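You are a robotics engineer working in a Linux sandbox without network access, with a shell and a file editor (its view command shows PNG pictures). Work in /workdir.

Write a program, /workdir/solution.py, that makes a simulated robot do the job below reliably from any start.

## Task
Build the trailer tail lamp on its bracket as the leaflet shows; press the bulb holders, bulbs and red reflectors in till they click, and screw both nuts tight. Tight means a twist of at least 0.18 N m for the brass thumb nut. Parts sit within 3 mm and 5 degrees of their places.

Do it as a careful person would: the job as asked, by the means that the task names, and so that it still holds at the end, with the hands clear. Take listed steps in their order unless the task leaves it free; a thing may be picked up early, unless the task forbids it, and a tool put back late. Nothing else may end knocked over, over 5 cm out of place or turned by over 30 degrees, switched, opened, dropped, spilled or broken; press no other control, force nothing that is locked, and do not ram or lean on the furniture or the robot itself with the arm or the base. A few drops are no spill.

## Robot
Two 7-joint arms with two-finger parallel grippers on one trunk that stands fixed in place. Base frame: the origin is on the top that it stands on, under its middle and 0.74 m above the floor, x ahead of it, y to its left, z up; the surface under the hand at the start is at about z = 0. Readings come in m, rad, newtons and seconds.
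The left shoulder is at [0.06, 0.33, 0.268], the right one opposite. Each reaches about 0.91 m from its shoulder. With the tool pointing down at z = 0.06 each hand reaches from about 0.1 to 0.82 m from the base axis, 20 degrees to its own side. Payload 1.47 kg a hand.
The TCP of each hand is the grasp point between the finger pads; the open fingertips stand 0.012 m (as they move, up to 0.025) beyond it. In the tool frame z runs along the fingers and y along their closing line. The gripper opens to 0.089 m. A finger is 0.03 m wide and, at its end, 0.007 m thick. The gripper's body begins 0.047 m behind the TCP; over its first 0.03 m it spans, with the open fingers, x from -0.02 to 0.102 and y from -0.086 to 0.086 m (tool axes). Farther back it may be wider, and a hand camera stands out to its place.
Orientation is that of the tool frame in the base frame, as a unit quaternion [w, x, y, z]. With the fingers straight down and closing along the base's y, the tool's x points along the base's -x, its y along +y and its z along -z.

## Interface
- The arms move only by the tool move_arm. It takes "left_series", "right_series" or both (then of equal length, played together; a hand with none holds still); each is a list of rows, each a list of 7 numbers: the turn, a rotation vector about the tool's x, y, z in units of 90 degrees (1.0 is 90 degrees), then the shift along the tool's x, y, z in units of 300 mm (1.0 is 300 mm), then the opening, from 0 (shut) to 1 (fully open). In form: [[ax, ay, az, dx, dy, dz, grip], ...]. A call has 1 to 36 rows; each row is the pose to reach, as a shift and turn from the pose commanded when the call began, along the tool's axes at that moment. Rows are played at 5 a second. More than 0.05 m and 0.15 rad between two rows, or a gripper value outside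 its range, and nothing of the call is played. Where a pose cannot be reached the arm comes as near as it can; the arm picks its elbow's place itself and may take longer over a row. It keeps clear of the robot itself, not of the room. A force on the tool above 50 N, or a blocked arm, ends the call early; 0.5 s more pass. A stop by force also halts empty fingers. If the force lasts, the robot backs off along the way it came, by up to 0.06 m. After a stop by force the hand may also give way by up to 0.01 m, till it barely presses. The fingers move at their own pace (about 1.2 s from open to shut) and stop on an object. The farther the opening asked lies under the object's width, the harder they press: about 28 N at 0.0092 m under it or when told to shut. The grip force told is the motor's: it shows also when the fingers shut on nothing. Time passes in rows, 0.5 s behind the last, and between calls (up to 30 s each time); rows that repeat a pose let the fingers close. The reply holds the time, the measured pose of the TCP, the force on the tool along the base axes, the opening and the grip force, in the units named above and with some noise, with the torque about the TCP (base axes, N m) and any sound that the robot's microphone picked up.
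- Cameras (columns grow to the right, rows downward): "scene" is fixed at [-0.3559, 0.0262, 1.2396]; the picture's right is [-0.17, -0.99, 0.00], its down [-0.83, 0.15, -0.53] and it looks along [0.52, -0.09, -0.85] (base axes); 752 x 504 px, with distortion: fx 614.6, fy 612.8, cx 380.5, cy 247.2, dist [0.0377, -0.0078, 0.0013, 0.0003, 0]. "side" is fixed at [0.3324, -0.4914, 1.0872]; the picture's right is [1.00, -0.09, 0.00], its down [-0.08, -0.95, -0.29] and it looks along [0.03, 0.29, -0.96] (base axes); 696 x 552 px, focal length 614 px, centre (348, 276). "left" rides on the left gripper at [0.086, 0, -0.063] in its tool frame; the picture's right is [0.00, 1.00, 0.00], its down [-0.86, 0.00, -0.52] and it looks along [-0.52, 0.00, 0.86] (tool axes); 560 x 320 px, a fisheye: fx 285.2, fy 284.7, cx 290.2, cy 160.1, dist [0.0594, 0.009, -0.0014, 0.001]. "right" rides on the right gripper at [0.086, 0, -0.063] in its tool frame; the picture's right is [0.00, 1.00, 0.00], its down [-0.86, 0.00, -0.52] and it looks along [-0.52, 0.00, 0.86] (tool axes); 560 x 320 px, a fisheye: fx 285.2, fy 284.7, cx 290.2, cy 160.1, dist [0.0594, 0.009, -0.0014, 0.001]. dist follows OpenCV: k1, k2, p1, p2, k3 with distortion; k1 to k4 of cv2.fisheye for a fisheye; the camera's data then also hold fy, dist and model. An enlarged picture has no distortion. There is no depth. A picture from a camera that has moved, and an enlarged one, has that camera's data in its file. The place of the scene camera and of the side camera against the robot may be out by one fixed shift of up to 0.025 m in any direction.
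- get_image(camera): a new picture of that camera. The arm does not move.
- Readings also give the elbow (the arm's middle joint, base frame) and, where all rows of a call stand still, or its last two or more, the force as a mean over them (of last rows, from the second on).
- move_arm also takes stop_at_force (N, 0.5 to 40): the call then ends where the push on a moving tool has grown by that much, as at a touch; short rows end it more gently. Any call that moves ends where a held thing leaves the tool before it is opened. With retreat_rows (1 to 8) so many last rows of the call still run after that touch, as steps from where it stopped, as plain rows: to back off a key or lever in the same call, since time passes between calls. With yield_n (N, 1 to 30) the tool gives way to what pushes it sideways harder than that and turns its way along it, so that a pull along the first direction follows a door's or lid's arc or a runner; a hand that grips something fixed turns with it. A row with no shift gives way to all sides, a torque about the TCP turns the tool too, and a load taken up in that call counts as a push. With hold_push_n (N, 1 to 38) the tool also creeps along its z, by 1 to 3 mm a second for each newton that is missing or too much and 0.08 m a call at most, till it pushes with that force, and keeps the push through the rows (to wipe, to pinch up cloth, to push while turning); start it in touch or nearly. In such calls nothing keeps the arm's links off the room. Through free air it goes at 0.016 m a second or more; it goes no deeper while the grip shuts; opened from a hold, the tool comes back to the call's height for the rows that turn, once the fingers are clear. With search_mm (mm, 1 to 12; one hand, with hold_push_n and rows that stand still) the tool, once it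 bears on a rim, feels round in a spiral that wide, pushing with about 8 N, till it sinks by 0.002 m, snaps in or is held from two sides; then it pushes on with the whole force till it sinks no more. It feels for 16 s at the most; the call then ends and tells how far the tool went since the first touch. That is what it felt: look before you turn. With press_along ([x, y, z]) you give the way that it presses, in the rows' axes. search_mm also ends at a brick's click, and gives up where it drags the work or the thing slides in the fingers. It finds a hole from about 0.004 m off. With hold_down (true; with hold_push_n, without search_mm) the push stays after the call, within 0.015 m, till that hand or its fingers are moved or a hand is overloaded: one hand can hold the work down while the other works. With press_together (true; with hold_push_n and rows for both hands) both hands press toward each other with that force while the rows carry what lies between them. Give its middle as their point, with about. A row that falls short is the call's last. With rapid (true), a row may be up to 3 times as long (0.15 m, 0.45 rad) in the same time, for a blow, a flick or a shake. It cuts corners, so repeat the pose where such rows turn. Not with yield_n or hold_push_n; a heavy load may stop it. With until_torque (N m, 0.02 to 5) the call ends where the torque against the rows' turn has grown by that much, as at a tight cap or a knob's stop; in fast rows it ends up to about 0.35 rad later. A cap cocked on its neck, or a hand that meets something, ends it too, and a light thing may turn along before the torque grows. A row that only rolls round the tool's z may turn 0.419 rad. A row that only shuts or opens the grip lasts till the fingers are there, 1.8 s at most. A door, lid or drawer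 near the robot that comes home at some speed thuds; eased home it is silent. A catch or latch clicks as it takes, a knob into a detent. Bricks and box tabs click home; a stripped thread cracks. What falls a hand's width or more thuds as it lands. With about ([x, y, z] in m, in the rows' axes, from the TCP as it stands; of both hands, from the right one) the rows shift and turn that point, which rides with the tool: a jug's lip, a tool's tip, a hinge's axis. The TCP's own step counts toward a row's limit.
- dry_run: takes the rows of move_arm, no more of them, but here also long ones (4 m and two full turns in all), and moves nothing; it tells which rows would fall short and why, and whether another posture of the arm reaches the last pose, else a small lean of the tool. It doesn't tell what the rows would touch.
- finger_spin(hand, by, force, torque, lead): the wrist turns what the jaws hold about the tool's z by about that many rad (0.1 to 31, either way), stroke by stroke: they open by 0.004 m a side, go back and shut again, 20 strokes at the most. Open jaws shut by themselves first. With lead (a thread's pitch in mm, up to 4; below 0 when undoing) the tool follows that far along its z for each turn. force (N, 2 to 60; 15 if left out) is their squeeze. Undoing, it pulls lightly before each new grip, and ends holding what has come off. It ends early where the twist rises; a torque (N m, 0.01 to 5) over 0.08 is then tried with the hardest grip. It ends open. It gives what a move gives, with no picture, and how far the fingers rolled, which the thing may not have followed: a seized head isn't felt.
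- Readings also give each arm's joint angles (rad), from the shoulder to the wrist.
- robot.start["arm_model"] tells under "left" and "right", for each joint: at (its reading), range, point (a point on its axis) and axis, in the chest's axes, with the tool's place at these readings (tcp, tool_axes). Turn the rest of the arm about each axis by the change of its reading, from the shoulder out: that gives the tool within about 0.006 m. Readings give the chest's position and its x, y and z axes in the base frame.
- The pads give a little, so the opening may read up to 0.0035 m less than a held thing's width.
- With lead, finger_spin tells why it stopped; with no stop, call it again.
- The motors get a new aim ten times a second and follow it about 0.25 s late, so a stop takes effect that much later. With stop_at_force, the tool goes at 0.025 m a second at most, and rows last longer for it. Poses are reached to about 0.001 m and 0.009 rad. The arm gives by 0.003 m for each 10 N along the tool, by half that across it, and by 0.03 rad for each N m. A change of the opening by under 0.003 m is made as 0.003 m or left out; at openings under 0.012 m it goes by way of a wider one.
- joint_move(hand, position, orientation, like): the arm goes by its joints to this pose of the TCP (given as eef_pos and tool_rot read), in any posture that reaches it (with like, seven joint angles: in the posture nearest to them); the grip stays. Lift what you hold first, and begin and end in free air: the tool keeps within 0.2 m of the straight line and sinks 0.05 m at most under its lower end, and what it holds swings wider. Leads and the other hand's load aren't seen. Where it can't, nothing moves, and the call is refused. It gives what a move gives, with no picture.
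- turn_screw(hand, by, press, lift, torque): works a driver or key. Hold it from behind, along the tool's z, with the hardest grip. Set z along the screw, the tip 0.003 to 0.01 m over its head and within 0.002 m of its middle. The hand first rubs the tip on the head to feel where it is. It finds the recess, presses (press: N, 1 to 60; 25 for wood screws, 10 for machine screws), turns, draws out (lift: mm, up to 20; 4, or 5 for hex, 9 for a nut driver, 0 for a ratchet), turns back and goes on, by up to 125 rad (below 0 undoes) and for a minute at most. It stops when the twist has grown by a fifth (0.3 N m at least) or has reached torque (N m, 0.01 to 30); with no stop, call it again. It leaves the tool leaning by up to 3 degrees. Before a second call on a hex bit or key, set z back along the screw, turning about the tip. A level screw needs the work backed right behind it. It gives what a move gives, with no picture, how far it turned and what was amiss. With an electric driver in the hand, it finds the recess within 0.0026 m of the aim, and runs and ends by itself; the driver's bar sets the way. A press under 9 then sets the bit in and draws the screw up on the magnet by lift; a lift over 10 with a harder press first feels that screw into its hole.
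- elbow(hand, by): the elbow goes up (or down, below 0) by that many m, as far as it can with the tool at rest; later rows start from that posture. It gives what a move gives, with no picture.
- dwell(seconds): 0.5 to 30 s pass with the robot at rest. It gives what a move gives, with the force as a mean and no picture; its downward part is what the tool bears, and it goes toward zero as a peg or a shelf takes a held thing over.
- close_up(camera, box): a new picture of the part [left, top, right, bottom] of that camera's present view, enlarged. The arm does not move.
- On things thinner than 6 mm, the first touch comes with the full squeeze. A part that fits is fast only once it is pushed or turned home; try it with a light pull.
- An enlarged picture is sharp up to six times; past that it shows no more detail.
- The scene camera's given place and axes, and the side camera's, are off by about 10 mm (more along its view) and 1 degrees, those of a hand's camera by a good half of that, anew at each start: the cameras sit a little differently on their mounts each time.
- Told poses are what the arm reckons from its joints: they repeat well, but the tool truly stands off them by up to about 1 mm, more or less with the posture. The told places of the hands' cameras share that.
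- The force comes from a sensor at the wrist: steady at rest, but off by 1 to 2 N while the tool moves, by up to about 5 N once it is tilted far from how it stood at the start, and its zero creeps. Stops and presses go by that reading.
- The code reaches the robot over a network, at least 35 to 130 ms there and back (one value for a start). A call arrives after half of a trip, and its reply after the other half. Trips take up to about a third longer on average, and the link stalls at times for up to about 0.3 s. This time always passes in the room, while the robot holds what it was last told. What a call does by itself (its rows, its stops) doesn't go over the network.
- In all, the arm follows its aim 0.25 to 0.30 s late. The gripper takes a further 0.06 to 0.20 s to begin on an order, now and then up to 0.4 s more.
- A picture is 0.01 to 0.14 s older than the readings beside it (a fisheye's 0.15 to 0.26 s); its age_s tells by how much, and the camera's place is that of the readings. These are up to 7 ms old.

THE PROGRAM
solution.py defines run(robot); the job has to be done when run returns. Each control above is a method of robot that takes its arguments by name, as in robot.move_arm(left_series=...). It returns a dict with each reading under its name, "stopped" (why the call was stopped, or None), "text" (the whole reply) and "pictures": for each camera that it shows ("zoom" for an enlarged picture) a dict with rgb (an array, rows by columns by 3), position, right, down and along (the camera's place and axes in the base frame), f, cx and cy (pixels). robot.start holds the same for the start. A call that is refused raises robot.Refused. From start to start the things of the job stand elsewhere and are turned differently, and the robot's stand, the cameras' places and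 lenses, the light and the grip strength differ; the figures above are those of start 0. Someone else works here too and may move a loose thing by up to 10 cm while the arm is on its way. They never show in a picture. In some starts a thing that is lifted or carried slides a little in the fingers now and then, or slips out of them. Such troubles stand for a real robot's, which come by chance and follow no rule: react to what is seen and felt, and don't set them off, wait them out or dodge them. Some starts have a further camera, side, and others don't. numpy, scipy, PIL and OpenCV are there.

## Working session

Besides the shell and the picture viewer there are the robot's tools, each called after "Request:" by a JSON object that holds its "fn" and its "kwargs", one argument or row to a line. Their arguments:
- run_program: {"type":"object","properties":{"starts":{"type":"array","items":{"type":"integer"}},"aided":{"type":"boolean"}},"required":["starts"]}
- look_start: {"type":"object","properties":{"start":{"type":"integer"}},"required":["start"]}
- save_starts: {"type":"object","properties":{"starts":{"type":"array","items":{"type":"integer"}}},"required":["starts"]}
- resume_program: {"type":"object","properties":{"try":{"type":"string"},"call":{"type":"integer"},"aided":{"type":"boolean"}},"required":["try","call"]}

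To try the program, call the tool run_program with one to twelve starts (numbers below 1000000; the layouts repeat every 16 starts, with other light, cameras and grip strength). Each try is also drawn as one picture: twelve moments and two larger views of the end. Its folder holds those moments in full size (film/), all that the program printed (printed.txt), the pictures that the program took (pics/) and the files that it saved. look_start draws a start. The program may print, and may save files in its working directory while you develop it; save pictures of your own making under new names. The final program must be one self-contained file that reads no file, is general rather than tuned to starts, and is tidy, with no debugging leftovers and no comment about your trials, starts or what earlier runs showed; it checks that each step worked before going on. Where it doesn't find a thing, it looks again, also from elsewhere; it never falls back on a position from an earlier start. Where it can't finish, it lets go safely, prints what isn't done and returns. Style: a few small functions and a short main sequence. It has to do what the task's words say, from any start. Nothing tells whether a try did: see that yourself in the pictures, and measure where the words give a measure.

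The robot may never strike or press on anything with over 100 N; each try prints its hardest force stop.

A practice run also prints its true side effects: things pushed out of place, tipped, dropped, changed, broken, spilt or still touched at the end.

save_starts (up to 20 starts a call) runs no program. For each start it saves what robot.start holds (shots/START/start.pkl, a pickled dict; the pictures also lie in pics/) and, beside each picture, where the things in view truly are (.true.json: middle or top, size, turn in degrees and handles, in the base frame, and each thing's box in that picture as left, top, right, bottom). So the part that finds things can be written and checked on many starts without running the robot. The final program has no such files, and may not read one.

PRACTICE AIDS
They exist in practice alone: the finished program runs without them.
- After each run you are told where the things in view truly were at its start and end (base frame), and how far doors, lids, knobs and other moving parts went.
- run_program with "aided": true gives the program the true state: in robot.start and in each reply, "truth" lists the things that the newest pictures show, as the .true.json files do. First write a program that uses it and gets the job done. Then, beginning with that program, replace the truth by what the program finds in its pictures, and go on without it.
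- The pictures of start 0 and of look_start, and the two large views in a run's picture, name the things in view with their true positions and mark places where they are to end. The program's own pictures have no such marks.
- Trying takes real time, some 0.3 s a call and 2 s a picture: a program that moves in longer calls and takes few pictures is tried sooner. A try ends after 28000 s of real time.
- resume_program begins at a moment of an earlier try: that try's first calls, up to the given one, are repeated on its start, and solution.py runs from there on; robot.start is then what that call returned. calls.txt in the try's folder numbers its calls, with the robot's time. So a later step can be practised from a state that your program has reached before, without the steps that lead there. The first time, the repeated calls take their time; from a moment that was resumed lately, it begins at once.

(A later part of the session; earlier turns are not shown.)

```bash
cd /workdir && cat src/70_world.py src/80_planning.py
```

```text
# ---------------------------------------------------------------- knowing where everything is

SURE, HUNCH = 0.55, 0.3  # the likeness from which a thing counts as seen, or as worth a closer look
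FURNITURE = [GASKET, COVER, RACK, TAPE, CAN]
SMALL_PARTS = [*HOLDERS, *BULBS, *LENSES, CUP, CUP, CUP, NUT, NUT, REFLECTOR, REFLECTOR]


@dataclass(eq=False)
class Part:
    """One thing on the bench. It has no pose while it is in a hand or not found."""
    kind: Kind
    pose: Pose = None
    last_seen: np.ndarray = None
    handled: bool = False
    fast: bool = False
    fitted: bool = False

    def __str__(self):
        return self.kind.name

    @property
    def middle(self):
        return self.pose @ self.kind.shape.middle

    def lose(self):
        self.last_seen, self.pose = self.middle if self.pose else self.last_seen, None

    def stances(self):
        """The ways in which it may rest, each with the turns to try. Once handled, it may have fallen over."""
        kind = self.kind
        if not self.handled:
            return [(kind.stance, kind.yaws)]
        if not kind.round:
            return [(kind.resting(0), kind.yaws), (upright([0, 0, 0.015]), kind.yaws)]
        return [(kind.resting(0), (0,)), (kind.resting(np.pi / 2), around(24)), (kind.resting(np.pi), (0,))]


def first(cell, kind):
    return next(part for part in cell.parts if part.kind is kind)


def bench(cell):
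    return block(cell.lamp, (-0.66, 0.66), (-0.42, 0.42), (-1, 1))


def squared(kind, pose):
    """The pose with a slight tilt taken out; a round thing that lies is rolled till its y is level."""
    axis = pose.R[:, 2]
    if np.sin(pose.tilt) < 0.05:
        return Pose(pose.p, turn(np.cross(axis, UP * np.sign(axis[2]))) @ pose.R)
    side = unit(np.cross(UP, axis))
    return Pose(pose.p, np.array([np.cross(side, axis), side, axis]).T) if kind.round and lies(pose) else pose


def ground_under(blocks, point):
    """The height of the highest of the blocks that lies under a point, or else of the bench."""
    tops = [b.pose.p[2] + b.half[2] for b in blocks if b.pose.tilt < 0.05 and b.distance(np.r_[point[:2], b.pose.p[2]]) < 0]
    return max([0.0, *[top for top in tops if top < point[2]]])


def grounded(cell, part, pose):
    """The pose set right down on what is under the part, or on its stand, where it is nearly there."""
    low, stand = ((p @ part.kind.shape.skin)[:, 2].min() for p in (pose, part.kind.stance))
    ground = ground_under(cell.blocks([part]), pose @ part.kind.shape.middle + UP * 0.003)
    return next((pose.shifted(UP * (z - low)) for z in (max(stand, ground), ground) if abs(z - low) < 0.005), pose)


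def examine(views, kind, pose, blocks, aside=0.01, height=0.001, tilt=0.005):
    """Fit a thing from a pose that may be off by so much. Gives how well the views show it there, and its pose."""
    shape, standing = kind.shape, np.sin(pose.tilt) < 0.05
    spread = [aside, aside, height, *[tilt if standing else 0.06] * 2, 1e-4 if standing and kind.round else 20 * aside]
    pose = fit(views, shape, pose, spread, shape.step * np.array([1.5, 1.2, 0.8, 0.5, 0.3, 0.2]), blocks)
    each = [fit([view], shape, pose, [0.001] * 3 + [0.003] * 3, [0.001, 0.0005], blocks) for view in views] if views[1:] else [pose]
    scores, shares = np.array([likeness(view, shape, own, blocks) for view, own in zip(views, each)]).T
    weights = (shares / [np.linalg.norm(view.camera.p - pose.p) for view in views]) ** 2 + 1e-9
    return np.average(scores, weights=weights) * min(1.0, shares.max() / 0.6), squared(kind, pose)


def recognise(cell, views, kinds, within):
    """Give places to the missing things of some kinds, the clearest first; doubtful ones are kept as hunches."""
    blocks, found, checked = cell.blocks(), [], []
    missing = [part for part in cell.parts if part.kind in kinds and not part.pose and all(arm.load is not part for arm in cell.arms)]
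    for view, part in itertools.product(views, {(part.kind, part.handled): part for part in missing}.values()):
        for stance, yaws in part.stances():
            for guess in guesses(view, part.kind.shape, stance, yaws, blocks, 4, within):
                found.append((*examine([view], part.kind, guess, blocks), part.kind, view))
    for score, pose, kind, view in sorted(found, key=lambda f: -f[0]):
        if score > HUNCH and all(k is not kind or np.linalg.norm(p.p - pose.p) > 2 * kind.shape.step for _, p, k in checked):
            near = [v for v in views if v is view or np.linalg.norm(v.camera.p - pose.p) < 0.55]
            checked.append((*examine(near, kind, pose, blocks), kind))
    for score, pose, kind in sorted(checked, key=lambda f: -f[0]):
        part, middle = next((part for part in missing if part.kind is kind and not part.pose), None), pose @ kind.shape.middle
        if part and within.distance(middle) < 0 < gap(np.r_[middle, 0.003][None], cell.own + cell.blocks()):
            if score > SURE:
                part.pose = pose
            elif score > HUNCH:
                cell.hunches.append((score, kind, middle))


def take_stock(cell, views):
    """Find what is missing in the views: large things first, as they hide the small ones."""
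    recognise(cell, views, [LEAFLET], block(cell.lamp, (-0.4, 0.4), (0.1, 0.42), (0, 0.3)))
    recognise(cell, views, FURNITURE, bench(cell))
    rack, rest, gasket = (first(cell, kind) for kind in (RACK, REST, GASKET))
    if gasket.pose and not rest.pose:
        rest.pose = gasket.pose @ GASKET.stance.inverse()
    views = [view for view in views if np.linalg.norm(view.camera.p - view.point) < 0.6]
    if rack.pose:
        recognise(cell, views, [WASHER], block(rack.pose, (-0.045, 0.045), (-0.02, 0.02), (0, 0.03)))
    recognise(cell, views, SMALL_PARTS + [part.kind for part in cell.parts if part.handled], bench(cell))
    if first(cell, LEAFLET).pose:
        cell.keep_out.pop("leaflet", None)
    if all(first(cell, kind).pose for kind in (TAPE, CAN)):
        cell.keep_out.pop("unseen", None)


def places_to_look(cell, part):
    """Where to look for a part, from how far and how widely: at hunches, where it was last seen, and all over."""
    points = cell.lamp @ grid((-0.54, 0.54), (-0.3, 0.3), 0.18)
    start = cell.lamp.p if part.last_seen is None else part.last_seen * [1, 1, 0]
    points = [start] * 2 + sorted(points[points[:, 0] > -0.2], key=lambda point: np.linalg.norm(point - start))
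    size = np.ptp(part.kind.shape.skin, axis=0).max()
    for point in points * 2:
        for _ in range(3):
            hunches = [h for h in cell.hunches if h[1] is part.kind and gap(np.r_[h[2], 0][None], cell.blocks()) > 0]
            if hunches:
                place = max(hunches, key=lambda h: h[0])[2]
                yield place * [1, 1, 0], 0.22 + 0.6 * size, 0.25 + size
                cell.hunches = [h for h in cell.hunches if h[1] is not part.kind or np.linalg.norm(h[2] - place) > 0.03]
        yield point, 0.3 + 0.4 * size, 0.55


def look_for(cell, part):
    """Take new pictures, from changing sides, till a missing part shows."""
    for count, (point, distance, angle) in enumerate(places_to_look(cell, part)):
        if part.pose:
            return
        view = look_at(cell.arms, point, distance, angle, whim=min(2.0, 0.7 * count))
        if view:
            take_stock(cell, [view])
    if not part.pose:
        raise Stuck(f"the {part} is nowhere to be seen")


def bracket_in(view, yaws, within):
    """How well a view shows the bracket and in what pose, with a camera that may sit askew on the hand."""
    shape, reaches = BRACKET.shape, np.array([8, 8, 5, 3, 2, 1, 0.6]) * MM
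    poses = [fit([view], shape, guess, [0.02, 0.02, 0.01, 0.02, 0.02, 0.05], reaches) for guess in guesses(view, shape, BRACKET.stance, yaws, (), 3, within)]
    return max([(np.prod(likeness(view, shape, pose)), pose) for pose in poses], key=lambda f: f[0], default=(0.0, None))


def find_bracket(cell):
    """Look over the bench from high up, with either arm and in several directions, till the bracket shows."""
    cell.keep_out = {"unseen": block(upright([0, 0, 0]), (-2, 2), (-2, 2), (0, 0.27))}
    arms, views = sorted(cell.arms, key=lambda arm: abs(arm.pose.p[1])), []
    for inward, lean in ((0.45, 0.6), (0.2, 0.75), (0.6, 0.35), (0.0, 0.5)):
        for arm in arms + arms[:1]:
            bearing = -inward * np.sign(arm.chain.shoulder[1])
            lookout = downward(arm.chain.shoulder * [1, 1, 0] + level(bearing) * 0.27 + UP * 0.44, bearing, lean)
            for posture in arm.postures([lookout], (0.0,))[0]:
                if np.linalg.norm(arm.pose.p - lookout.p) > 0.02:
                    arm.travel(posture, tries=3)
        views += [View(arm, arm.pose @ CAMERA @ [0, -0.05, 1], 0.75) for arm in arms]
        score, pose = max((bracket_in(view, BRACKET.yaws, post([0, 0, -1], 0.9, 2)) for view in views[-2:]), key=lambda f: f[0])
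        if score > SURE:
            return upright(pose.p * [1, 1, 0], pose.yaw), views
    raise Trouble("the bracket is nowhere to be seen")


def calibrate(arm, views, lamp):
    """Work out from pictures of the bracket how the camera sits on the hand; gives the bracket's pose, or None."""
    points, sightings = BRACKET.shape.skin, []
    for view in views:
        if view.arm is arm and view.sees(lamp @ points).mean() > 0.6:
            score, pose = bracket_in(view, lamp.yaw + np.array([-0.04, 0.0, 0.04]), post(lamp.p - UP, 0.09, 2))
            if score > 0.8 * SURE:
                shown = points[view.sees(pose @ points)]
                sightings.append((view, shown, view.pixels(pose @ shown)))

    def misses(x):
        arm.camera_error, pose = Pose(x[3:6], turn(x[6:])), upright([x[0], x[1], 0], x[2])
        return np.concatenate([x[3:] * 20] + [(view.pixels(pose @ shown) - seen).ravel() for view, shown, seen in sightings])

    sides = np.array([unit(view.tool.R[:2, 0]) for view, _, _ in sightings])
    if len(sides) < 3 or (sides @ sides.T).min() > 0.3:
        return None
    x = least_squares(misses, np.r_[lamp.p[:2], lamp.yaw, np.zeros(6)], loss="soft_l1", x_scale=0.01).x
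    return upright([x[0], x[1], 0], x[2]) if np.median(np.abs(misses(x))) < 1.5 else None


def look_round(arm, lamp, offset):
    """Pictures of the bracket from three sides."""
    sides = around(3)[:, None] + offset + [-0.6, -0.2, 0.2, 0.6]
    return list(filter(None, [look_at([arm], lamp @ [0, -0.02, 0], 0.3, 0.55, 0.45, yaws) for yaws in sides]))


def lookout_points(cell):
    """Points on the bench whose surroundings together cover it."""
    points = [[u, v if abs(u) > 0.3 else min(v, 0.1), 0] for u in (-0.45, -0.16, 0.16, 0.45) for v in (-0.32, -0.05, 0.22)]
    return [point for point in cell.lamp @ points if point[0] > -0.2]


def survey(cell):
    """Find the bracket, calibrate both cameras on it, and find everything else."""
    lamp, views = find_bracket(cell)
    cell.lamp = lamp
    cell.parts = [Part(BRACKET, lamp)] + [Part(kind) for kind in [LEAFLET, REST, *FURNITURE, *SMALL_PARTS, WASHER, WASHER]]
    cell.keep_out = {"wall": block(lamp, (-2, 2), (0.39, 1), (0, 2)), "unseen": block(lamp, (-2, 2), (-2, 2), (0, 0.13)),
                     "leaflet": block(lamp, (-0.3, 0.3), (0.17, 0.4), (0, 0.29))}
    for arm in cell.arms:
        arm.choose_rest()
    found = []
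    for arm in cell.arms:
        points = [point for point in lookout_points(cell) if (point[1] > 0) == (arm.name == "left")]
        views += look_round(arm, lamp, 0.0) + list(filter(None, [look_at([arm], point, 0.42, 0.55, 0.35) for point in points]))
        found.append(calibrate(arm, views, lamp) or calibrate(arm, views + look_round(arm, lamp, 1.0), lamp))
        if not found[-1]:
            raise Trouble(f"the {arm.name} camera does not agree with itself on the bracket")
    left, right = found
    cell.lamp = cell.parts[0].pose = upright((left.p + right.p) * [0.5, 0.5, 0], heading(left.R[:, 0] + right.R[:, 0]))
    take_stock(cell, views)
    for part in cell.parts:
        if part.kind is not REST:
            look_for(cell, part)


# ---------------------------------------------------------------- choosing how to move a part

HOVER = 0.07


def slant(tool):
    return np.pi - tool.tilt


def backed(tool, way):
    """A tool pose drawn back along the fingers."""
    return raised(tool, way) if slant(tool) < 0.1 else tool.shifted(-way * tool.R[:, 2])


def floor_under(kind, pose):
    """The part's pose above the lowest level that the fingertips may reach beside it."""
    heights = (pose @ kind.shape.skin)[:, 2]
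    margin = min(0.002, np.ptp(heights) / 10)
    return pose.shifted(-UP * max(margin, heights.min() + min(kind.grip.lowest, margin)))


def holds(grip, floors):
    """Tool poses in a part's frame that grip it well and keep the fingertips above the floors, each with a cost."""
    line, length = np.linspace(*grip.band, 24)[:, None] * UP, np.ptp(grip.band)
    offsets = grid((-0.012, 0.012), (-0.015, 0.028), 0.0005)[:, [0, 2, 1]]
    for lean in around(32)[:17]:
        axes = downward([0, 0, 0], 0, lean).R
        tips = line.mean(0) + offsets @ axes.T
        corners = tips[:, None] + oblong((-15, 15), np.array([-1, 1]) * (grip.width / MM / 2 + 12), 0)[1:] @ axes.T
        clear = np.all([(floor @ grip.frame @ corners)[..., 2].min(1) > -1e-6 for floor in floors], 0)
        across, _, ahead = np.moveaxis((line - tips[:, None]) @ axes, -1, 0)
        covered = length * ((np.abs(across) < 0.013) & (ahead < -0.0005)).mean(1) * clear
        merit = covered + clear * (0.05 * offsets[:, 2] - 0.1 * np.abs(offsets[:, 0]))
        best = np.argmax(merit)
        for k in {best, *[np.argmax(merit - 9 * np.abs(offsets[:, 0] - x)) for x in (-0.009, 0.0, 0.009)]}:
            if covered[k] > min(0.004, 0.33 * length):
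                hold = grip.frame @ Pose(tips[k] - tip_reach(grip.width) * axes[:, 2], axes)
                cost = max(0.0, 1 - covered[k] / min(length, 0.012)) + 20 * abs(offsets[k, 0]) + 0.8 * (k != best)
                yield from [(cost, hold), (cost, hold.spun(np.pi))]


def reach(arm, tools, back, openings, but):
    """At which of the tool poses an arm can work, coming from back(tool): numbers, costs, and postures back there."""
    hand = np.concatenate([hand_balls(opening) for opening in openings])
    hand[hand[:, 3] > 0.01, 3] += 0.004
    q, numbers = arm.postures(tools)
    deep, least, backs = q, np.ones((len(q), 3)), [back(tool).p - tool.p for tool in tools]
    for share in (0.0, 0.1, 0.4, 1.0):
        if not len(q):
            break
        q, true = arm.chain.solve([tools[k].shifted(share * backs[k]) for k in numbers], q)
        room = arm.clearance(q, hand, but)
        true &= (room > [0.0003, 0.001, -0.0005]).all(1) & (np.abs(q - deep).max(1) < 1.0)
        q, deep, numbers, least = q[true], deep[true], numbers[true], np.minimum(least, room if share else 1.0)[true]
    tight = np.clip(1 - least[:, :2] / [0.007, 0.02], 0, 1) ** 2 @ [1.5, 1.0]
    return numbers, tight + np.maximum(arm.awkwardness(deep), arm.awkwardness(q)), q


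@dataclass
class Taking:
    """One way for an arm to take a part: the tool in the part's frame as the fingers close (grab), and after (hold)."""
    cost: float
    arm: Arm
    part: Part
    grab: Pose
    hold: Pose
    width: float
    opening: float

    @cached_property
    def approaches(self):
        """The poses of the part that the arm can take it in, with costs and the postures to come from."""
        sources = self.part.kind.alike(self.part.pose, 24)
        tools = [source @ self.grab for source in sources]
        numbers, costs, postures = reach(self.arm, tools, lambda tool: backed(tool, HOVER), (self.opening, self.width), [self.part])
        return [sources[k] for k in numbers], costs, postures


@dataclass
class Plan(Taking):
    """One pick and place: the part's poses at both ends, and the arm's postures above them."""
    source: Pose
    target: Pose
    above_source: np.ndarray
    above_target: np.ndarray


def grips(part):
    """Grips for a part, each with a cost. One that lies may be taken aslant, as the fingers turn it straight."""
    kind = part.kind
    yield 0.0, kind.grip, np.zeros(3)
    if kind.round and lies(part.pose):
        for skew, roll in ((0, 0.2), (0, -0.2), (0.2, 0), (-0.2, 0), (0.35, 0), (-0.35, 0), (0.5, 0), (-0.5, 0)):
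            yield 0.5 + 3 * abs(roll) + 12 * skew ** 2, kind.grip, np.array([skew, 0, roll])
        if kind.spare_grip:
            yield 1.5, kind.spare_grip, np.zeros(3)


def takings(cell, part, stance, floor, steepest, whim):
    """The ways to take a part so that it can be put down in a stance, the best first."""
    shape, found = part.kind.shape, []
    for extra, grip, twist in grips(part):
        aslant = Pose(shape.middle, turn(twist)) @ Pose(-shape.middle)
        pose, room = part.pose @ aslant, grip.width + 0.8 * np.ptp(shape.skin[:, 2]) * abs(twist[0])
        for cost, hold in holds(grip, [floor_under(part.kind, pose), floor]):
            slants = slant(pose @ hold), slant(stance @ hold)
            if slants[0] < 1.25 and slants[1] < steepest:
                cost += extra + slants[0] ** 2 + (1.25 * slants[1] / steepest) ** 2
                found += [Taking(cost + narrow + 0.3 * arm.resting + whim * cell.random.random(), arm, part, aslant @ hold, hold, grip.width, room + play)
                          for narrow, play in ((0.0, 0.018), (0.7, 0.009)) for arm in cell.arms]
    return sorted(found, key=lambda taking: taking.cost)


def plan_move(ways, targets, extra, rise, whim):
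    """The best way to bring a part to one of the target poses, or None."""
    best = None
    for way in ways:
        if best and way.cost > best.cost - 0.25:
            break
        (sources, taking, start), arm, random = way.approaches, way.arm, way.arm.cell.random
        if sources:
            tools = [target @ way.hold for target in targets]
            k, placing, end = reach(arm, tools, lambda tool: raised(tool, rise), (way.width + 0.009,), [way.part])
            total = way.cost + taking[:, None] + placing + extra[k] + 0.06 * np.linalg.norm((start[:, None] - end) * JOINT_WEIGHTS, axis=2)
            total += whim * random.random((len(sources), 1)) + whim * random.random(len(k))
            if len(k) and (not best or total.min() < best.cost):
                a, b = np.unravel_index(np.argmin(total), total.shape)
                best = Plan(total[a, b], arm, way.part, way.grab, way.hold, way.width, way.opening, sources[a], targets[k[b]], start[a], end[b])
    return best


def plan_fitting(cell, part, step, whim):
    """A move straight to the part's seat, or None."""
    targets = part.kind.alike(step.seat(cell.lamp).shifted(UP * step.play), 48)
    ways = takings(cell, part, targets[0], upright([0, 0, -part.kind.grip.lowest]), 0.62, whim)
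    return plan_move(ways, targets, np.zeros(len(targets)), max(step.entry + 0.025, 0.055), whim)


def free_spots(cell, part, seat):
    """Open places on the bench, near the part and easy for an arm that can also work at the seat; with costs."""
    spots = cell.lamp @ grid((-0.58, 0.58), (-0.33, 0.33), 0.02)
    size = np.ptp(part.kind.shape.skin, axis=0).max() / 2
    room = gap(np.c_[spots, np.full(len(spots), size)][:, None], [*cell.own, *cell.blocks([part]), *cell.keep_out.values()])
    reaches = [np.linalg.norm(np.r_[[seat.p], spots][:, :2] - arm.chain.shoulder[:2], axis=1) for arm in cell.arms]
    awkward = np.maximum(np.abs(np.array(reaches) - 0.46) - 0.17, 0)
    cost = 8 * (awkward[:, 1:] + awkward[:, :1]).min(0) + 20 * np.maximum(0, 0.06 - room) + 100 * (room < 0.012)
    cost += 10 * np.maximum(0, 0.2 - spots[:, 0]) + 1.5 * np.linalg.norm(spots - (part.middle if part.pose else seat.p), axis=1) + np.linalg.norm(spots - seat.p, axis=1)
    for _ in range(24):
        k = np.argmin(cost)
        if cost[k] < 100:
            yield spots[k], cost[k]
        cost[np.linalg.norm(spots - spots[k], axis=1) < 0.07] = np.inf


def hard_to_raise(cell, pose):
    """A cost for a lying part whose top points where a leaning hand would have little room or reach."""
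    wrist = pose.p + 0.2 * (pose.R[:, 2] + UP)
    off = min(abs(np.hypot(*(wrist - arm.chain.shoulder)[:2]) - 0.44) for arm in cell.arms)
    return 8 * max(0.0, off - 0.08) + 30 * (0.1 - gap(np.r_[wrist, 0.05][None], cell.own + cell.blocks()))


def plan_relay(cell, part, step, whim, tilt=0.0):
    """A move to an open place, or None. The part is to stand where it can be fitted from, or to lie where it can be raised."""
    spots, stance = list(free_spots(cell, part, step.seat(cell.lamp))), part.kind.resting(tilt)
    ways = takings(cell, part, stance, floor_under(part.kind, stance), 1.25, whim)
    for group in [spots[k:k + 4] for k in range(0, len(spots), 4)]:
        targets = [upright(spot, yaw) @ stance for spot, _ in group for yaw in around(12)]
        costs = np.repeat([cost for _, cost in group], 12) + [hard_to_raise(cell, target) if tilt else 0.0 for target in targets]
        plan = plan_move(ways, targets, costs, 0.06, whim)
        if plan:
            here, part.pose = part.pose, plan.target
            onward, part.pose = (plan_relay if tilt else plan_fitting)(cell, part, step, 0.0), here
            if onward:
                return plan
    return None


def plan_next(cell, part, step, whim):
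    """The next move for a part, and whether it leads to the seat."""
    direct = plan_fitting(cell, part, step, whim)
    plan = direct or plan_relay(cell, part, step, whim) or part.kind.round and plan_relay(cell, part, step, whim, np.pi / 2)
    if not plan:
        raise Stuck(f"no arm can take the {part} from where it lies")
    return plan, plan is direct
```

```bash
cd /workdir && cat src/85_handling.py src/89_main.py dev/devtools.py dev/rec.py dev/ed.py
```

```text
# ---------------------------------------------------------------- handling the parts

def go(arm, posture):
    if not arm.travel(posture):
        raise Trouble(f"the {arm.name} arm finds no way")


def look_close(arm, kind, pose):
    return View(arm, pose @ kind.shape.middle, 0.4 if kind.round else 0.7)


def pick_up(cell, part, plan):
    """Look at the part from just above, grip it and lift it. False where it is not where the plan has it."""
    arm, kind = plan.arm, part.kind
    arm.set_fingers(plan.opening)
    go(arm, plan.above_source)
    view = look_close(arm, kind, plan.source)
    score, pose = examine([view], kind, grounded(cell, part, plan.source), cell.blocks([part]), height=0.0002)
    if score < 0.8 * SURE:
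        part.lose()
        take_stock(cell, [view])
        return False
    part.pose = pose
    if np.abs(pose @ kind.shape.skin - plan.source @ kind.shape.skin).max() > 0.005:
        return False
    tool = pose @ plan.grab
    arm.home_in(backed(tool, 0.05))
    if arm.feel(tool.p - backed(tool, 0.05).p, 5, 0.005) and (tool.p - arm.pose.p) @ tool.R[:, 2] > 0.002:
        part.lose()
        raise Trouble(f"the fingers met something beside the {part}")
    arm.correct(tool)
    arm.set_fingers(0)
    part.handled = True
    if abs(arm.opening + 0.0005 - plan.width) > 0.003:
        arm.set_fingers(plan.opening)
        part.lose()
        raise Trouble(f"the fingers did not close on the {part}")
    arm.load, arm.in_hand = part, plan.hold.inverse().shifted((tool.p - arm.pose.p) @ tool.R * [1, 0, 1])
    part.lose()
    arm.move(raised(tool, 0.06), 0.015)
    return True


def check_load(arm, doubt=0):
    """Take a picture of what the hand holds and see how far it has slid down; with doubt, also sideways."""
    kind, tool = arm.load.kind, arm.pose
    held, across, found = tool @ arm.in_hand, tool.R[:, 1], []
    view, axes = View(arm, held @ kind.shape.middle, 0.7), np.array([np.cross(across, UP), across, UP]).T
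    aside, down, lean = ((0.0001, 0.003, 0.002), (0.002, 0.0002, 0.002), (0.002, 0.002, 0.03))[doubt]
    spread = [aside, 0.002, down, 0.002, lean if kind.round else 0.03, 0.003]
    for drop in (0.0, 0.004, 0.008):
        pose = fit([view], kind.shape, held.shifted(-UP * drop), spread, np.array([3, 2, 1.5, 1, 0.6, 0.4]) * MM, axes=axes)
        found.append((match_edges(view, kind.shape, pose, 0.0005, ())[2].mean() - 10 * np.linalg.norm(pose.p - held.p), pose))
    score, pose = max(found, key=lambda f: f[0])
    if score > HUNCH:
        arm.in_hand = tool.inverse() @ pose.shifted(UP * min(0.0, held.p[2] - pose.p[2]))
    return view


def lamp_in(view, blocks):
    """The bracket's pose as the arm that took the view has to reckon it, just here."""
    cell = view.arm.cell
    spread, reaches = [0.001, 0.001, 0.0005, 0.002, 0.002, 0.003], np.array([2, 1.5, 1, 0.6, 0.5]) * MM
    return fit([view], BRACKET.shape, cell.lamp, spread, reaches, cell.blocks([first(cell, BRACKET)]) + blocks)


def let_go(arm):
    part, arm.load = arm.load, None
    part.pose = squared(part.kind, arm.pose @ arm.in_hand)
    arm.set_fingers(arm.plan.width + 0.009)
    arm.move(arm.hover or raised(arm.aim, HOVER), 0.015)


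def set_down(arm, target):
    """Lower the load onto the bench in the target pose, and let go."""
    part = arm.load
    check_load(arm)
    arm.move((target @ arm.in_hand.inverse()).shifted(UP * 0.02))
    if not arm.feel(-UP * 0.03, 2.5, 0.0015):
        raise Trouble(f"the {part} did not meet the bench")
    let_go(arm)
    part.pose = target


def insert(arm, step, target):
    """Lower the load into its seat, giving way or feeling round for the way in where it catches; and let go."""
    cell, part = arm.cell, arm.load
    for attempt in range(3):
        view = check_load(arm, attempt)
        lamp = lamp_in(view, part.kind.shape.blocks(arm.pose @ arm.in_hand))
        seat = Pose(step.seat(lamp).p, turn(UP * (lamp.yaw - cell.lamp.yaw)) @ target.R)
        tool = seat @ arm.in_hand.inverse()
        arm.home_in(tool.shifted(UP * (step.entry + 0.008)))
        arm.feel(-UP * (step.entry + 0.012))
        for way_in in [{"yield_n": 1}] * part.kind.round + [{"search_mm": 3 + attempt}]:
            if arm.pose.p[2] - tool.p[2] > step.play:
                arm.push(7, 3, **way_in)
                arm.push(1.5, 1.5, yield_n=1)
        if arm.pose.p[2] - tool.p[2] < step.play:
            let_go(arm)
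            part.pose = seat
            return
        arm.move(tool.shifted(UP * step.entry), 0.012)
        arm.move(arm.hover)
    raise Trouble(f"the {part} does not go into its seat")


def check_seat(arm, part, step):
    """Look at a part that should be in its seat, if need be from other sides too, and take its pose from the picture."""
    cell, kind, seat = arm.cell, part.kind, step.seat(arm.cell.lamp)
    for attempt in range(4):
        view = look_at(cell.arms, part.middle, 0.2, 0.6, 0.6, whim=2.0) if attempt else look_close(arm, kind, seat)
        fits = [examine([view], kind, seat.shifted(UP * z), cell.blocks([part]), 0.0006, 0.003, 0.02)
                for z in (0, 0.003, 0.006, step.entry) if view]
        score, pose = max(fits, key=lambda f: f[0], default=(0.0, None))
        if score > HUNCH:
            part.pose = pose
            return
    part.lose()


def work_above(cell, part, height, opening, leans=(0.0,)):
    """Bring an empty hand over a part in its seat. Gives the arm, and the tool pose with the fingertips at a height."""
    tools, costs, found = [], [], []
    for yaw, lean in itertools.product(cell.lamp.yaw + around(24), leans):
        tool = downward([0, 0, 0], yaw, lean)
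        tools.append(tool.shifted([*part.pose.p[:2], height] - tool @ [-0.014 * np.sign(lean), 0, tip_reach(opening)]))
        costs.append(10 * abs(lean))
    for arm in cell.arms:
        numbers, more, postures = reach(arm, tools, lambda tool: raised(tool, 0.05), (opening,), [part])
        found += zip(np.array(costs)[numbers] + more + 0.1 * arm.distance(postures) + 0.5 * arm.resting, [arm] * len(more), numbers, postures)
    for _, arm, k, posture in sorted(found, key=lambda f: f[0])[:4]:
        arm.set_fingers(opening)
        if arm.travel(posture):
            return arm, tools[k]
    raise Trouble(f"no arm can work above the {part}")


def press_home(cell, part, step):
    """Push on the part with the fingertips, harder and harder, till it clicks or is felt to be home."""
    top = step.seat(cell.lamp).p[2] + part.kind.shape.skin[:, 2].max()
    arm, tool = work_above(cell, part, top, step.fingers, np.arange(-3, 7) * 0.2)
    arm.home_in(tool.shifted(UP * (step.entry + 0.003)))
    clicks = cell.clicks
    if arm.feel(-UP * (step.entry + 0.008), 3) and arm.pose.p[2] - tool.p[2] < step.play + 0.003:
        for force in (12, 17, 22, 27, 32, 38, 38):
            if cell.clicks == clicks:
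                arm.push(force, 2, yield_n=1.2)
        arm.push(1.5, 2.5, yield_n=1.2)
        part.fast = cell.clicks > clicks or abs(arm.pose.p[2] - tool.p[2]) < 0.0005
    arm.move(arm.hover, 0.015)
    return arm


def screw_tight(cell, part, step):
    """Spin the nut down its stud till the twist reaches its mark."""
    arm, tool = work_above(cell, part, step.seat(cell.lamp).p[2] + 0.01, 0.036)
    arm.move(tool.shifted(UP * 0.025))
    turned = 0.0
    while turned < 20 * np.pi and not part.fast:
        arm.home_in(tool)
        reply = arm.heed(cell.call("finger_spin", hand=arm.name, by=4 * np.pi, lead=1.25, torque=0.25), None)
        arm.asked, tool = arm.opening, Pose(tool.p, downward(tool.p, arm.pose.yaw).R)
        turned, part.fast = turned + max(abs(reply["fingers rolled"]), 3.0), "rose to the torque" in reply["text"]
    arm.move(Pose(arm.hover.p, arm.aim.R), 0.015)
    return arm


def put_back(plan):
    """Set a load down again: where it came from, else on an open place, else gently on whatever is below."""
    arm, part = plan.arm, plan.arm.load
    stance = plan.source.shifted(-plan.source.p * [1, 1, 0] - UP * (plan.source @ part.kind.shape.skin)[:, 2].min())
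    spots = itertools.islice(free_spots(arm.cell, part, plan.source), 6)
    targets = [plan.source] + [upright(spot, yaw) @ stance for spot, _ in spots for yaw in around(12)]
    tools = [target @ plan.hold for target in targets]
    numbers, costs, postures = reach(arm, tools, lambda tool: raised(tool, 0.06), (plan.opening,), [part])
    for k in np.argsort(costs + 2 * (numbers > 0))[:6]:
        if arm.travel(postures[k]):
            return set_down(arm, targets[numbers[k]])
    arm.feel(-UP * arm.aim.p[2], 2.5, 0.005)
    let_go(arm)
    part.lose()


def recover(cell):
    """After a trouble: back off, and free the hand of what it still holds."""
    for arm in cell.arms:
        for attempt in range(4):
            try:
                arm.move(arm.hover or arm.aim.shifted(UP * 0.02 * (not arm.resting)), 0.015)
                if arm.load:
                    put_back(arm.plan)
                break
            except (Trouble, cell.robot.Refused):
                arm.hover = None
        if arm.load:
            raise Stuck(f"the {arm.load} cannot be set down")


# ---------------------------------------------------------------- the job

class Step:
    """Where a part belongs on the bracket, how far above that it may first touch, and how far it goes in freely (mm)."""

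    def __init__(self, kind, place, entry, play, finish=None, fingers=0):
        self.kind, self.place, self.finish = kind, np.array(place) * MM, finish
        self.entry, self.play, self.fingers = entry * MM, play * MM, fingers * MM

    def seat(self, lamp):
        return lamp @ upright(self.place)

    def holds(self, lamp, part, tilt):
        """Whether the part is in this seat, and leans by no more than an angle."""
        pose = self.seat(lamp).inverse() @ part.pose
        return np.hypot(*pose.p[:2]) < 0.003 and -0.003 < pose.p[2] < self.play + 0.003 and pose.tilt < tilt


STEPS = [Step(GASKET, (0, 0, 14), 56, 5),
         *[Step(kind, (x, 0, 4.5), 14, 7, press_home, 12) for kind, x in zip(HOLDERS, SOCKETS)],
         *[Step(CUP, (x, 0, 18), 15, 3) for x in SOCKETS],
         *[Step(kind, (x, 0, 20.5), 24, 5, press_home) for kind, x in zip(BULBS, SOCKETS)],
         *[Step(kind, (x, 0, 37), 27, 3.5) for kind, x in zip(LENSES, SOCKETS)],
         Step(COVER, (0, 0, 18), 58, 3),
         *[Step(WASHER, (x, 0, 52), 18, 6) for x in STUDS],
         *[Step(NUT, (x, 0, 55), 15, 11, screw_tight) for x in STUDS],
         *[Step(REFLECTOR, (x, PEG_LINE, 4), 7, 4, press_home, 16) for x in STUDS]]


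def move_on(cell, part, step, whim):
    """Pick a part up and bring it to its seat, or to a place from where that can be done."""
    plan, fitting = plan_next(cell, part, step, whim)
    plan.arm.plan = plan
    if pick_up(cell, part, plan):
        go(plan.arm, plan.above_target)
        clicks, part.fast = cell.clicks, False
        if fitting:
            insert(plan.arm, step, plan.target)
            part.fast = cell.clicks > clicks
            check_seat(plan.arm, part, step)
        else:
            set_down(plan.arm, plan.target)


def install(cell, step):
    """Get one part into its seat and fast there, however many moves and second tries that takes."""
    spare = [part for part in cell.parts if part.kind is step.kind and not part.fitted]
    part = min(spare, key=lambda part: np.linalg.norm(part.middle - step.seat(cell.lamp).p) if part.pose else np.inf)
    troubles = finishes = 0
    for _ in range(20):
        try:
            look_for(cell, part)
            loose = step.finish and not part.fast
            if not step.holds(cell.lamp, part, 0.16 if loose else 0.12) or loose and finishes == 3:
                finishes = 0
                move_on(cell, part, step, 0.3 * troubles)
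            elif loose:
                finishes += 1
                check_seat(step.finish(cell, part, step), part, step)
            else:
                part.pose, part.fitted = step.seat(cell.lamp), True
                return
        except (Trouble, cell.robot.Refused) as trouble:
            print(f"{trouble}; trying again")
            troubles += 1
            recover(cell)
    raise Stuck(f"the {part} could not be fitted")


def run(robot):
    cell, left = Cell(robot), list(STEPS)
    try:
        survey(cell)
        while left:
            install(cell, left[0])
            left.pop(0)
        print("The lamp is built.")
    except (Stuck, Trouble, robot.Refused) as trouble:
        print(f"Stopped: {trouble}. Not fitted: {', '.join(step.kind.name for step in left)}.")
    for arm in cell.arms:
        if arm.rest is not None and not arm.resting:
            with suppress(Trouble, robot.Refused):
                arm.park()
# ---- dev tools
import json, time, pickle, sys
from PIL import Image
np.set_printoptions(precision=4,suppress=True,linewidth=170)
LOG=open('log.txt','w',buffering=1)
def log(*a): print(*a,file=LOG)
_call=Cell.call
def _logged(self,control,**a):
    self.n=getattr(self,'n',0)+1
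    try: r=_call(self,control,**a)
    except Exception as e:
        log(f'  [{self.n}] {control} REFUSED {e}',{k:np.round(v,3).tolist() for k,v in a.items() if k in('position','like')}); raise
    h=a.get('hand') or ('left' if 'left_series' in a else 'right')
    std=('clock','left_eef','left_tool','left_contact','left_wrist','left_gripper','left_joint','left_elbow','right_eef','right_tool','right_contact','right_wrist','right_gripper','right_joint','right_elbow','chest','left joints','right joints','truth','stops so far','left_mean','right_mean')
    extra=' | '.join(l for l in r['text'].split('\n') if not l.startswith(std))
    extra=extra.replace('; the commanded pose now lies on the row\'s line, as far along as the tool got','').replace('the force on the tool changed by as much as was asked','FORCE').replace('; the commanded pose is now the measured one','')
    if 'left_eef_pos' in r and (control!='dwell' or extra):
        o={k:v for k,v in a.items() if not k.endswith('series') and k not in('hand','position','orientation','like','press_along')}
        log(f"  [{self.n}] {r['clock']:.0f}s {control[:5]} {h[0]} {o or ''} p{r[h+'_eef_pos']} F{r[h+'_contact_force']} w{r[h+'_gripper_width']} {extra}".replace(', ',','))
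    elif control=='dry_run' and 'short' in r['text']: log(f'  [{self.n}] dry',r['text'])
    return r
Cell.call=_logged
_view=View.__init__
TAG=['']
def _saved(self,arm,point,angle):
    _view(self,arm,point,angle); c=arm.cell; self.name=f'v{c.n:04d}{TAG[0]}'
    Image.fromarray(self.rgb.astype(np.uint8)).save(self.name+'.png')
    d={k:getattr(self,k) for k in('f','centre','balls')}
    d.update(arm=arm.name,point=np.array(point),told=(self.told.p,self.told.R),tool=(self.tool.p,self.tool.R),error=(arm.camera_error.p,arm.camera_error.R),reading={k:v for k,v in c.reading.items() if k not in('pictures','text','arm_model','truth')},lamp=c.lamp and (c.lamp.p,c.lamp.R))
    pickle.dump(d,open(self.name+'.pkl','wb')); log('  picture',self.name)
View.__init__=_saved
def revive(robot,s=8):
    """after a resume: give robot.start an arm model and readings"""
    st=pickle.load(open(f'/workdir/shots/{s}/start.pkl','rb'))
    if 'left_eef_pos' not in robot.start: robot.start.update({k:v for k,v in robot.dwell(seconds=.5).items() if k!='pictures'})
    robot.start['arm_model']=robot.start.get('arm_model') or st['arm_model']; robot.start['pictures']=st['pictures']
import builtins
def print(*a,**k):
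    builtins.print(*a,**k) if 'file' in k else (builtins.print(*a,file=LOG),builtins.print(*a))
def _trace(name,show):
    f=globals()[name]
    def g(*a,**k):
        t=time.process_time()
        try: r=f(*a,**k)
        except Exception as e:
            log(f'{name} raised {type(e).__name__}: {e}'); raise
        s=show(r,*a,**k)
        if s: log(f'{name}: {s}'+(f' [{time.process_time()-t:.0f}s cpu]' if time.process_time()-t>3 else ''))
        return r
    globals()[name]=g
def _pp(p): return 'None' if not p else f'{p.p} yaw{p.yaw:.3f} tilt{p.tilt:.3f}'
def _stock(r,cell,views):
    pickle.dump([(str(p),p.pose and (p.pose.p,p.pose.R)) for p in cell.parts],open(f'stock{cell.n:04d}.pkl','wb'))
    return 'missing '+', '.join(str(p) for p in cell.parts if not p.pose)+' | hunches '+', '.join(f'{k.name} {s:.2f} {m[:2].round(3)}' for s,k,m in cell.hunches)
_trace('take_stock',_stock)
_trace('survey',lambda r,cell:'lamp '+_pp(cell.lamp)+''.join(f'\n    {p}: {p.middle} yaw{p.pose.yaw:.2f}' for p in cell.parts if p.pose))
_trace('calibrate',lambda r,arm,*a:f'{arm.name} {_pp(r)} err {arm.camera_error.p} {turn_vector(arm.camera_error.R)}')
_trace('plan_next',lambda r,cell,part,step,whim:f'== {part} {"FIT" if r[1] else "RELAY"} {r[0].arm.name} cost{r[0].cost:.1f} slants {slant(r[0].source@r[0].hold):.2f} {slant(r[0].target@r[0].hold):.2f} open{r[0].opening:.3f} twist{turn_vector(r[0].grab.R@r[0].hold.R.T).round(2)} from {r[0].source.p} to {r[0].target.p} hold {r[0].hold.p}')
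_trace('examine',lambda r,views,kind,pose,*a,**k:sys._getframe(2).f_code.co_name=='pick_up' and f'{views[0].name} {kind.name} {r[0]:.2f} moved {((r[1].p-pose.p)*1000).round(1)} -> {_pp(r[1])}')
_trace('lamp_in',lambda r,view,b:f'shift {(r.p-view.arm.cell.lamp.p)*1000} yaw {r.yaw-view.arm.cell.lamp.yaw:.4f} tilt {r.tilt:.4f}')
_cs=check_seat
def check_seat(arm,part,step):
    global examine
    e=examine; L=[]
    def examine(views,*a): r=e(views,*a); L.append((views[0].name,r[0])); return r
    try: _cs(arm,part,step)
    finally: examine=e
    log('check_seat:',part,{n:[round(float(s),2) for m,s in L if m==n] for n,_ in L},part.pose and ((step.seat(arm.cell.lamp).inverse()@part.pose.p*1000).round(1),round(part.pose.tilt,3)),'fast' if part.fast else '')
_cl=check_load
def check_load(arm,doubt=0):
    b=arm.in_hand; v=_cl(arm,doubt); a=arm.in_hand; pickle.dump((str(arm.load),(b.p,b.R),(a.p,a.R)),open(v.name+'.hand','wb'))
    log(f'check_load: {v.name} shift {((a.p-b.p)*1000).round(1)} turn {turn_vector(a.R@b.R.T).round(3)} edges {match_edges(v,arm.load.kind.shape,arm.pose@a,.0005,())[2].mean():.2f}'); return v
_inst=install
def install(cell,step):
    log(f'#### STEP {STEPS.index(step)} {step.kind.name} at call {cell.n} clock {cell.reading["clock"]:.0f}')
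    pickle.dump(dict(n=cell.n,lamp=(cell.lamp.p,cell.lamp.R),keep=list(cell.keep_out),parts=[(p.pose and (p.pose.p,p.pose.R),p.last_seen,p.handled,p.fast,p.fitted) for p in cell.parts],
        arms=[((a.camera_error.p,a.camera_error.R),a.rest,a.resting,a.asked,(a.aim.p,a.aim.R)) for a in cell.arms]),open(f'state{STEPS.index(step):02d}.pkl','wb'))
    return _inst(cell,step)
def load_state(robot,d,k,fresh=False):
    """a Cell as it was at the beginning of step k of the run in folder d"""
    if not fresh: revive(robot,int(d.split('start')[-1])%16)
    S=pickle.load(open(f'/workdir/runs/{d}/state{k:02d}.pkl','rb')); c=Cell(robot); c.n=0 if fresh else S['n']; c.lamp=Pose(*S['lamp'])
    c.parts=[Part(BRACKET)]+[Part(kind) for kind in [LEAFLET,REST,*FURNITURE,*SMALL_PARTS,WASHER,WASHER]]
    for p,(P,*r) in zip(c.parts,S['parts']): p.pose=P and Pose(*P); p.last_seen,p.handled,p.fast,p.fitted=r
    c.keep_out={"wall": block(c.lamp, (-2, 2), (0.39, 1), (0, 2))}
    for a,(e,rest,resting,asked,aim) in zip(c.arms,S['arms']):
        a.camera_error=Pose(*e)
        if not fresh: a.rest,a.resting,a.asked,a.aim=rest,resting,asked,Pose(*aim)
    if fresh:
        for a in c.arms: a.choose_rest()
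    return c
def which_start(robot,dirs):
    for d in dirs:
        st=pickle.load(open(f'/workdir/shots/{int(d.split("start")[-1])}/start.pkl','rb'))
        if np.allclose(st['left_eef_pos']+st['right_eef_pos'],robot.start['left_eef_pos']+robot.start['right_eef_pos'],atol=.002): return d
class Watchdog(BaseException): pass
LIMIT=dict(total=3400,step=560,since=0)
_call2=Cell.call
def _watched(self,control,**a):
    t=self.reading['clock']
    if t>LIMIT['total'] or t>LIMIT['since']+LIMIT['step']: raise Watchdog()
    return _call2(self,control,**a)
Cell.call=_watched
_inst2=install
def install(cell,step):
    LIMIT['since']=cell.reading['clock']; return _inst2(cell,step)
_run=run
def run(robot):
    try: _run(robot)
    except Watchdog: print('WATCHDOG')
REC=open('rec.pkl','wb'); _call3=Cell.call
def _recorded(self,control,**a):
    J=lambda: {h:(self.reading[h+'_joint angles'],self.reading[h+'_gripper_width']) for h in('left','right')}
    before=J(); text='REFUSED'
    try: r=_call3(self,control,**a); text=r['text']; return r
    finally:
        if control not in('dwell','close_up'): pickle.dump(dict(n=self.n,control=control,hand=a.get('hand') or ('left' if 'left_series' in a else 'right'),args={k:v for k,v in a.items() if not k.endswith('series')},before=before,after=J(),text=text),REC); REC.flush()
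Cell.call=_recorded
exec(open('data.py').read()); import re
def records(d):
    f=open(d+'/rec.pkl','rb'); out=[]
    while 1:
        try: out.append(pickle.load(f))
        except EOFError: return out
def state(d,k=0):
    s=int(d.split('start')[-1]); S=pickle.load(open(f'/workdir/runs/{d}/state{k:02d}.pkl','rb')); c=Cell(Mock(s%16,globals())); c.lamp=Pose(*S['lamp'])
    c.parts=[Part(BRACKET)]+[Part(kind) for kind in [LEAFLET,REST,*FURNITURE,*SMALL_PARTS,WASHER,WASHER]]
    for p,(P,*r) in zip(c.parts,S['parts']): p.pose=P and Pose(*P); p.last_seen,p.handled,p.fast,p.fitted=r
    c.keep_out={"wall": block(c.lamp, (-2, 2), (0.39, 1), (0, 2))}
    for a,(e,rest,resting,asked,aim) in zip(c.arms,S['arms']): a.camera_error=Pose(*e); a.rest,a.resting=rest,True; c.robot.setq(a.name,rest)
    c.reading=dict(c.robot.r)
    for a in c.arms: a.aim=a.pose
    return c
def sub(p,*pairs):
    p='/workdir/src/'+p if not p.startswith('/') else p; s=open(p).read()
    for a,b in pairs:
        assert s.count(a)==1,(p,a,s.count(a)); s=s.replace(a,b)
    open(p,'w').write(s)
def between(p,a,b,new):
    p='/workdir/src/'+p; s=open(p).read(); i=s.index(a); j=s.index(b,i) if b else len(s); open(p,'w').write(s[:i]+new+s[j:])
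```

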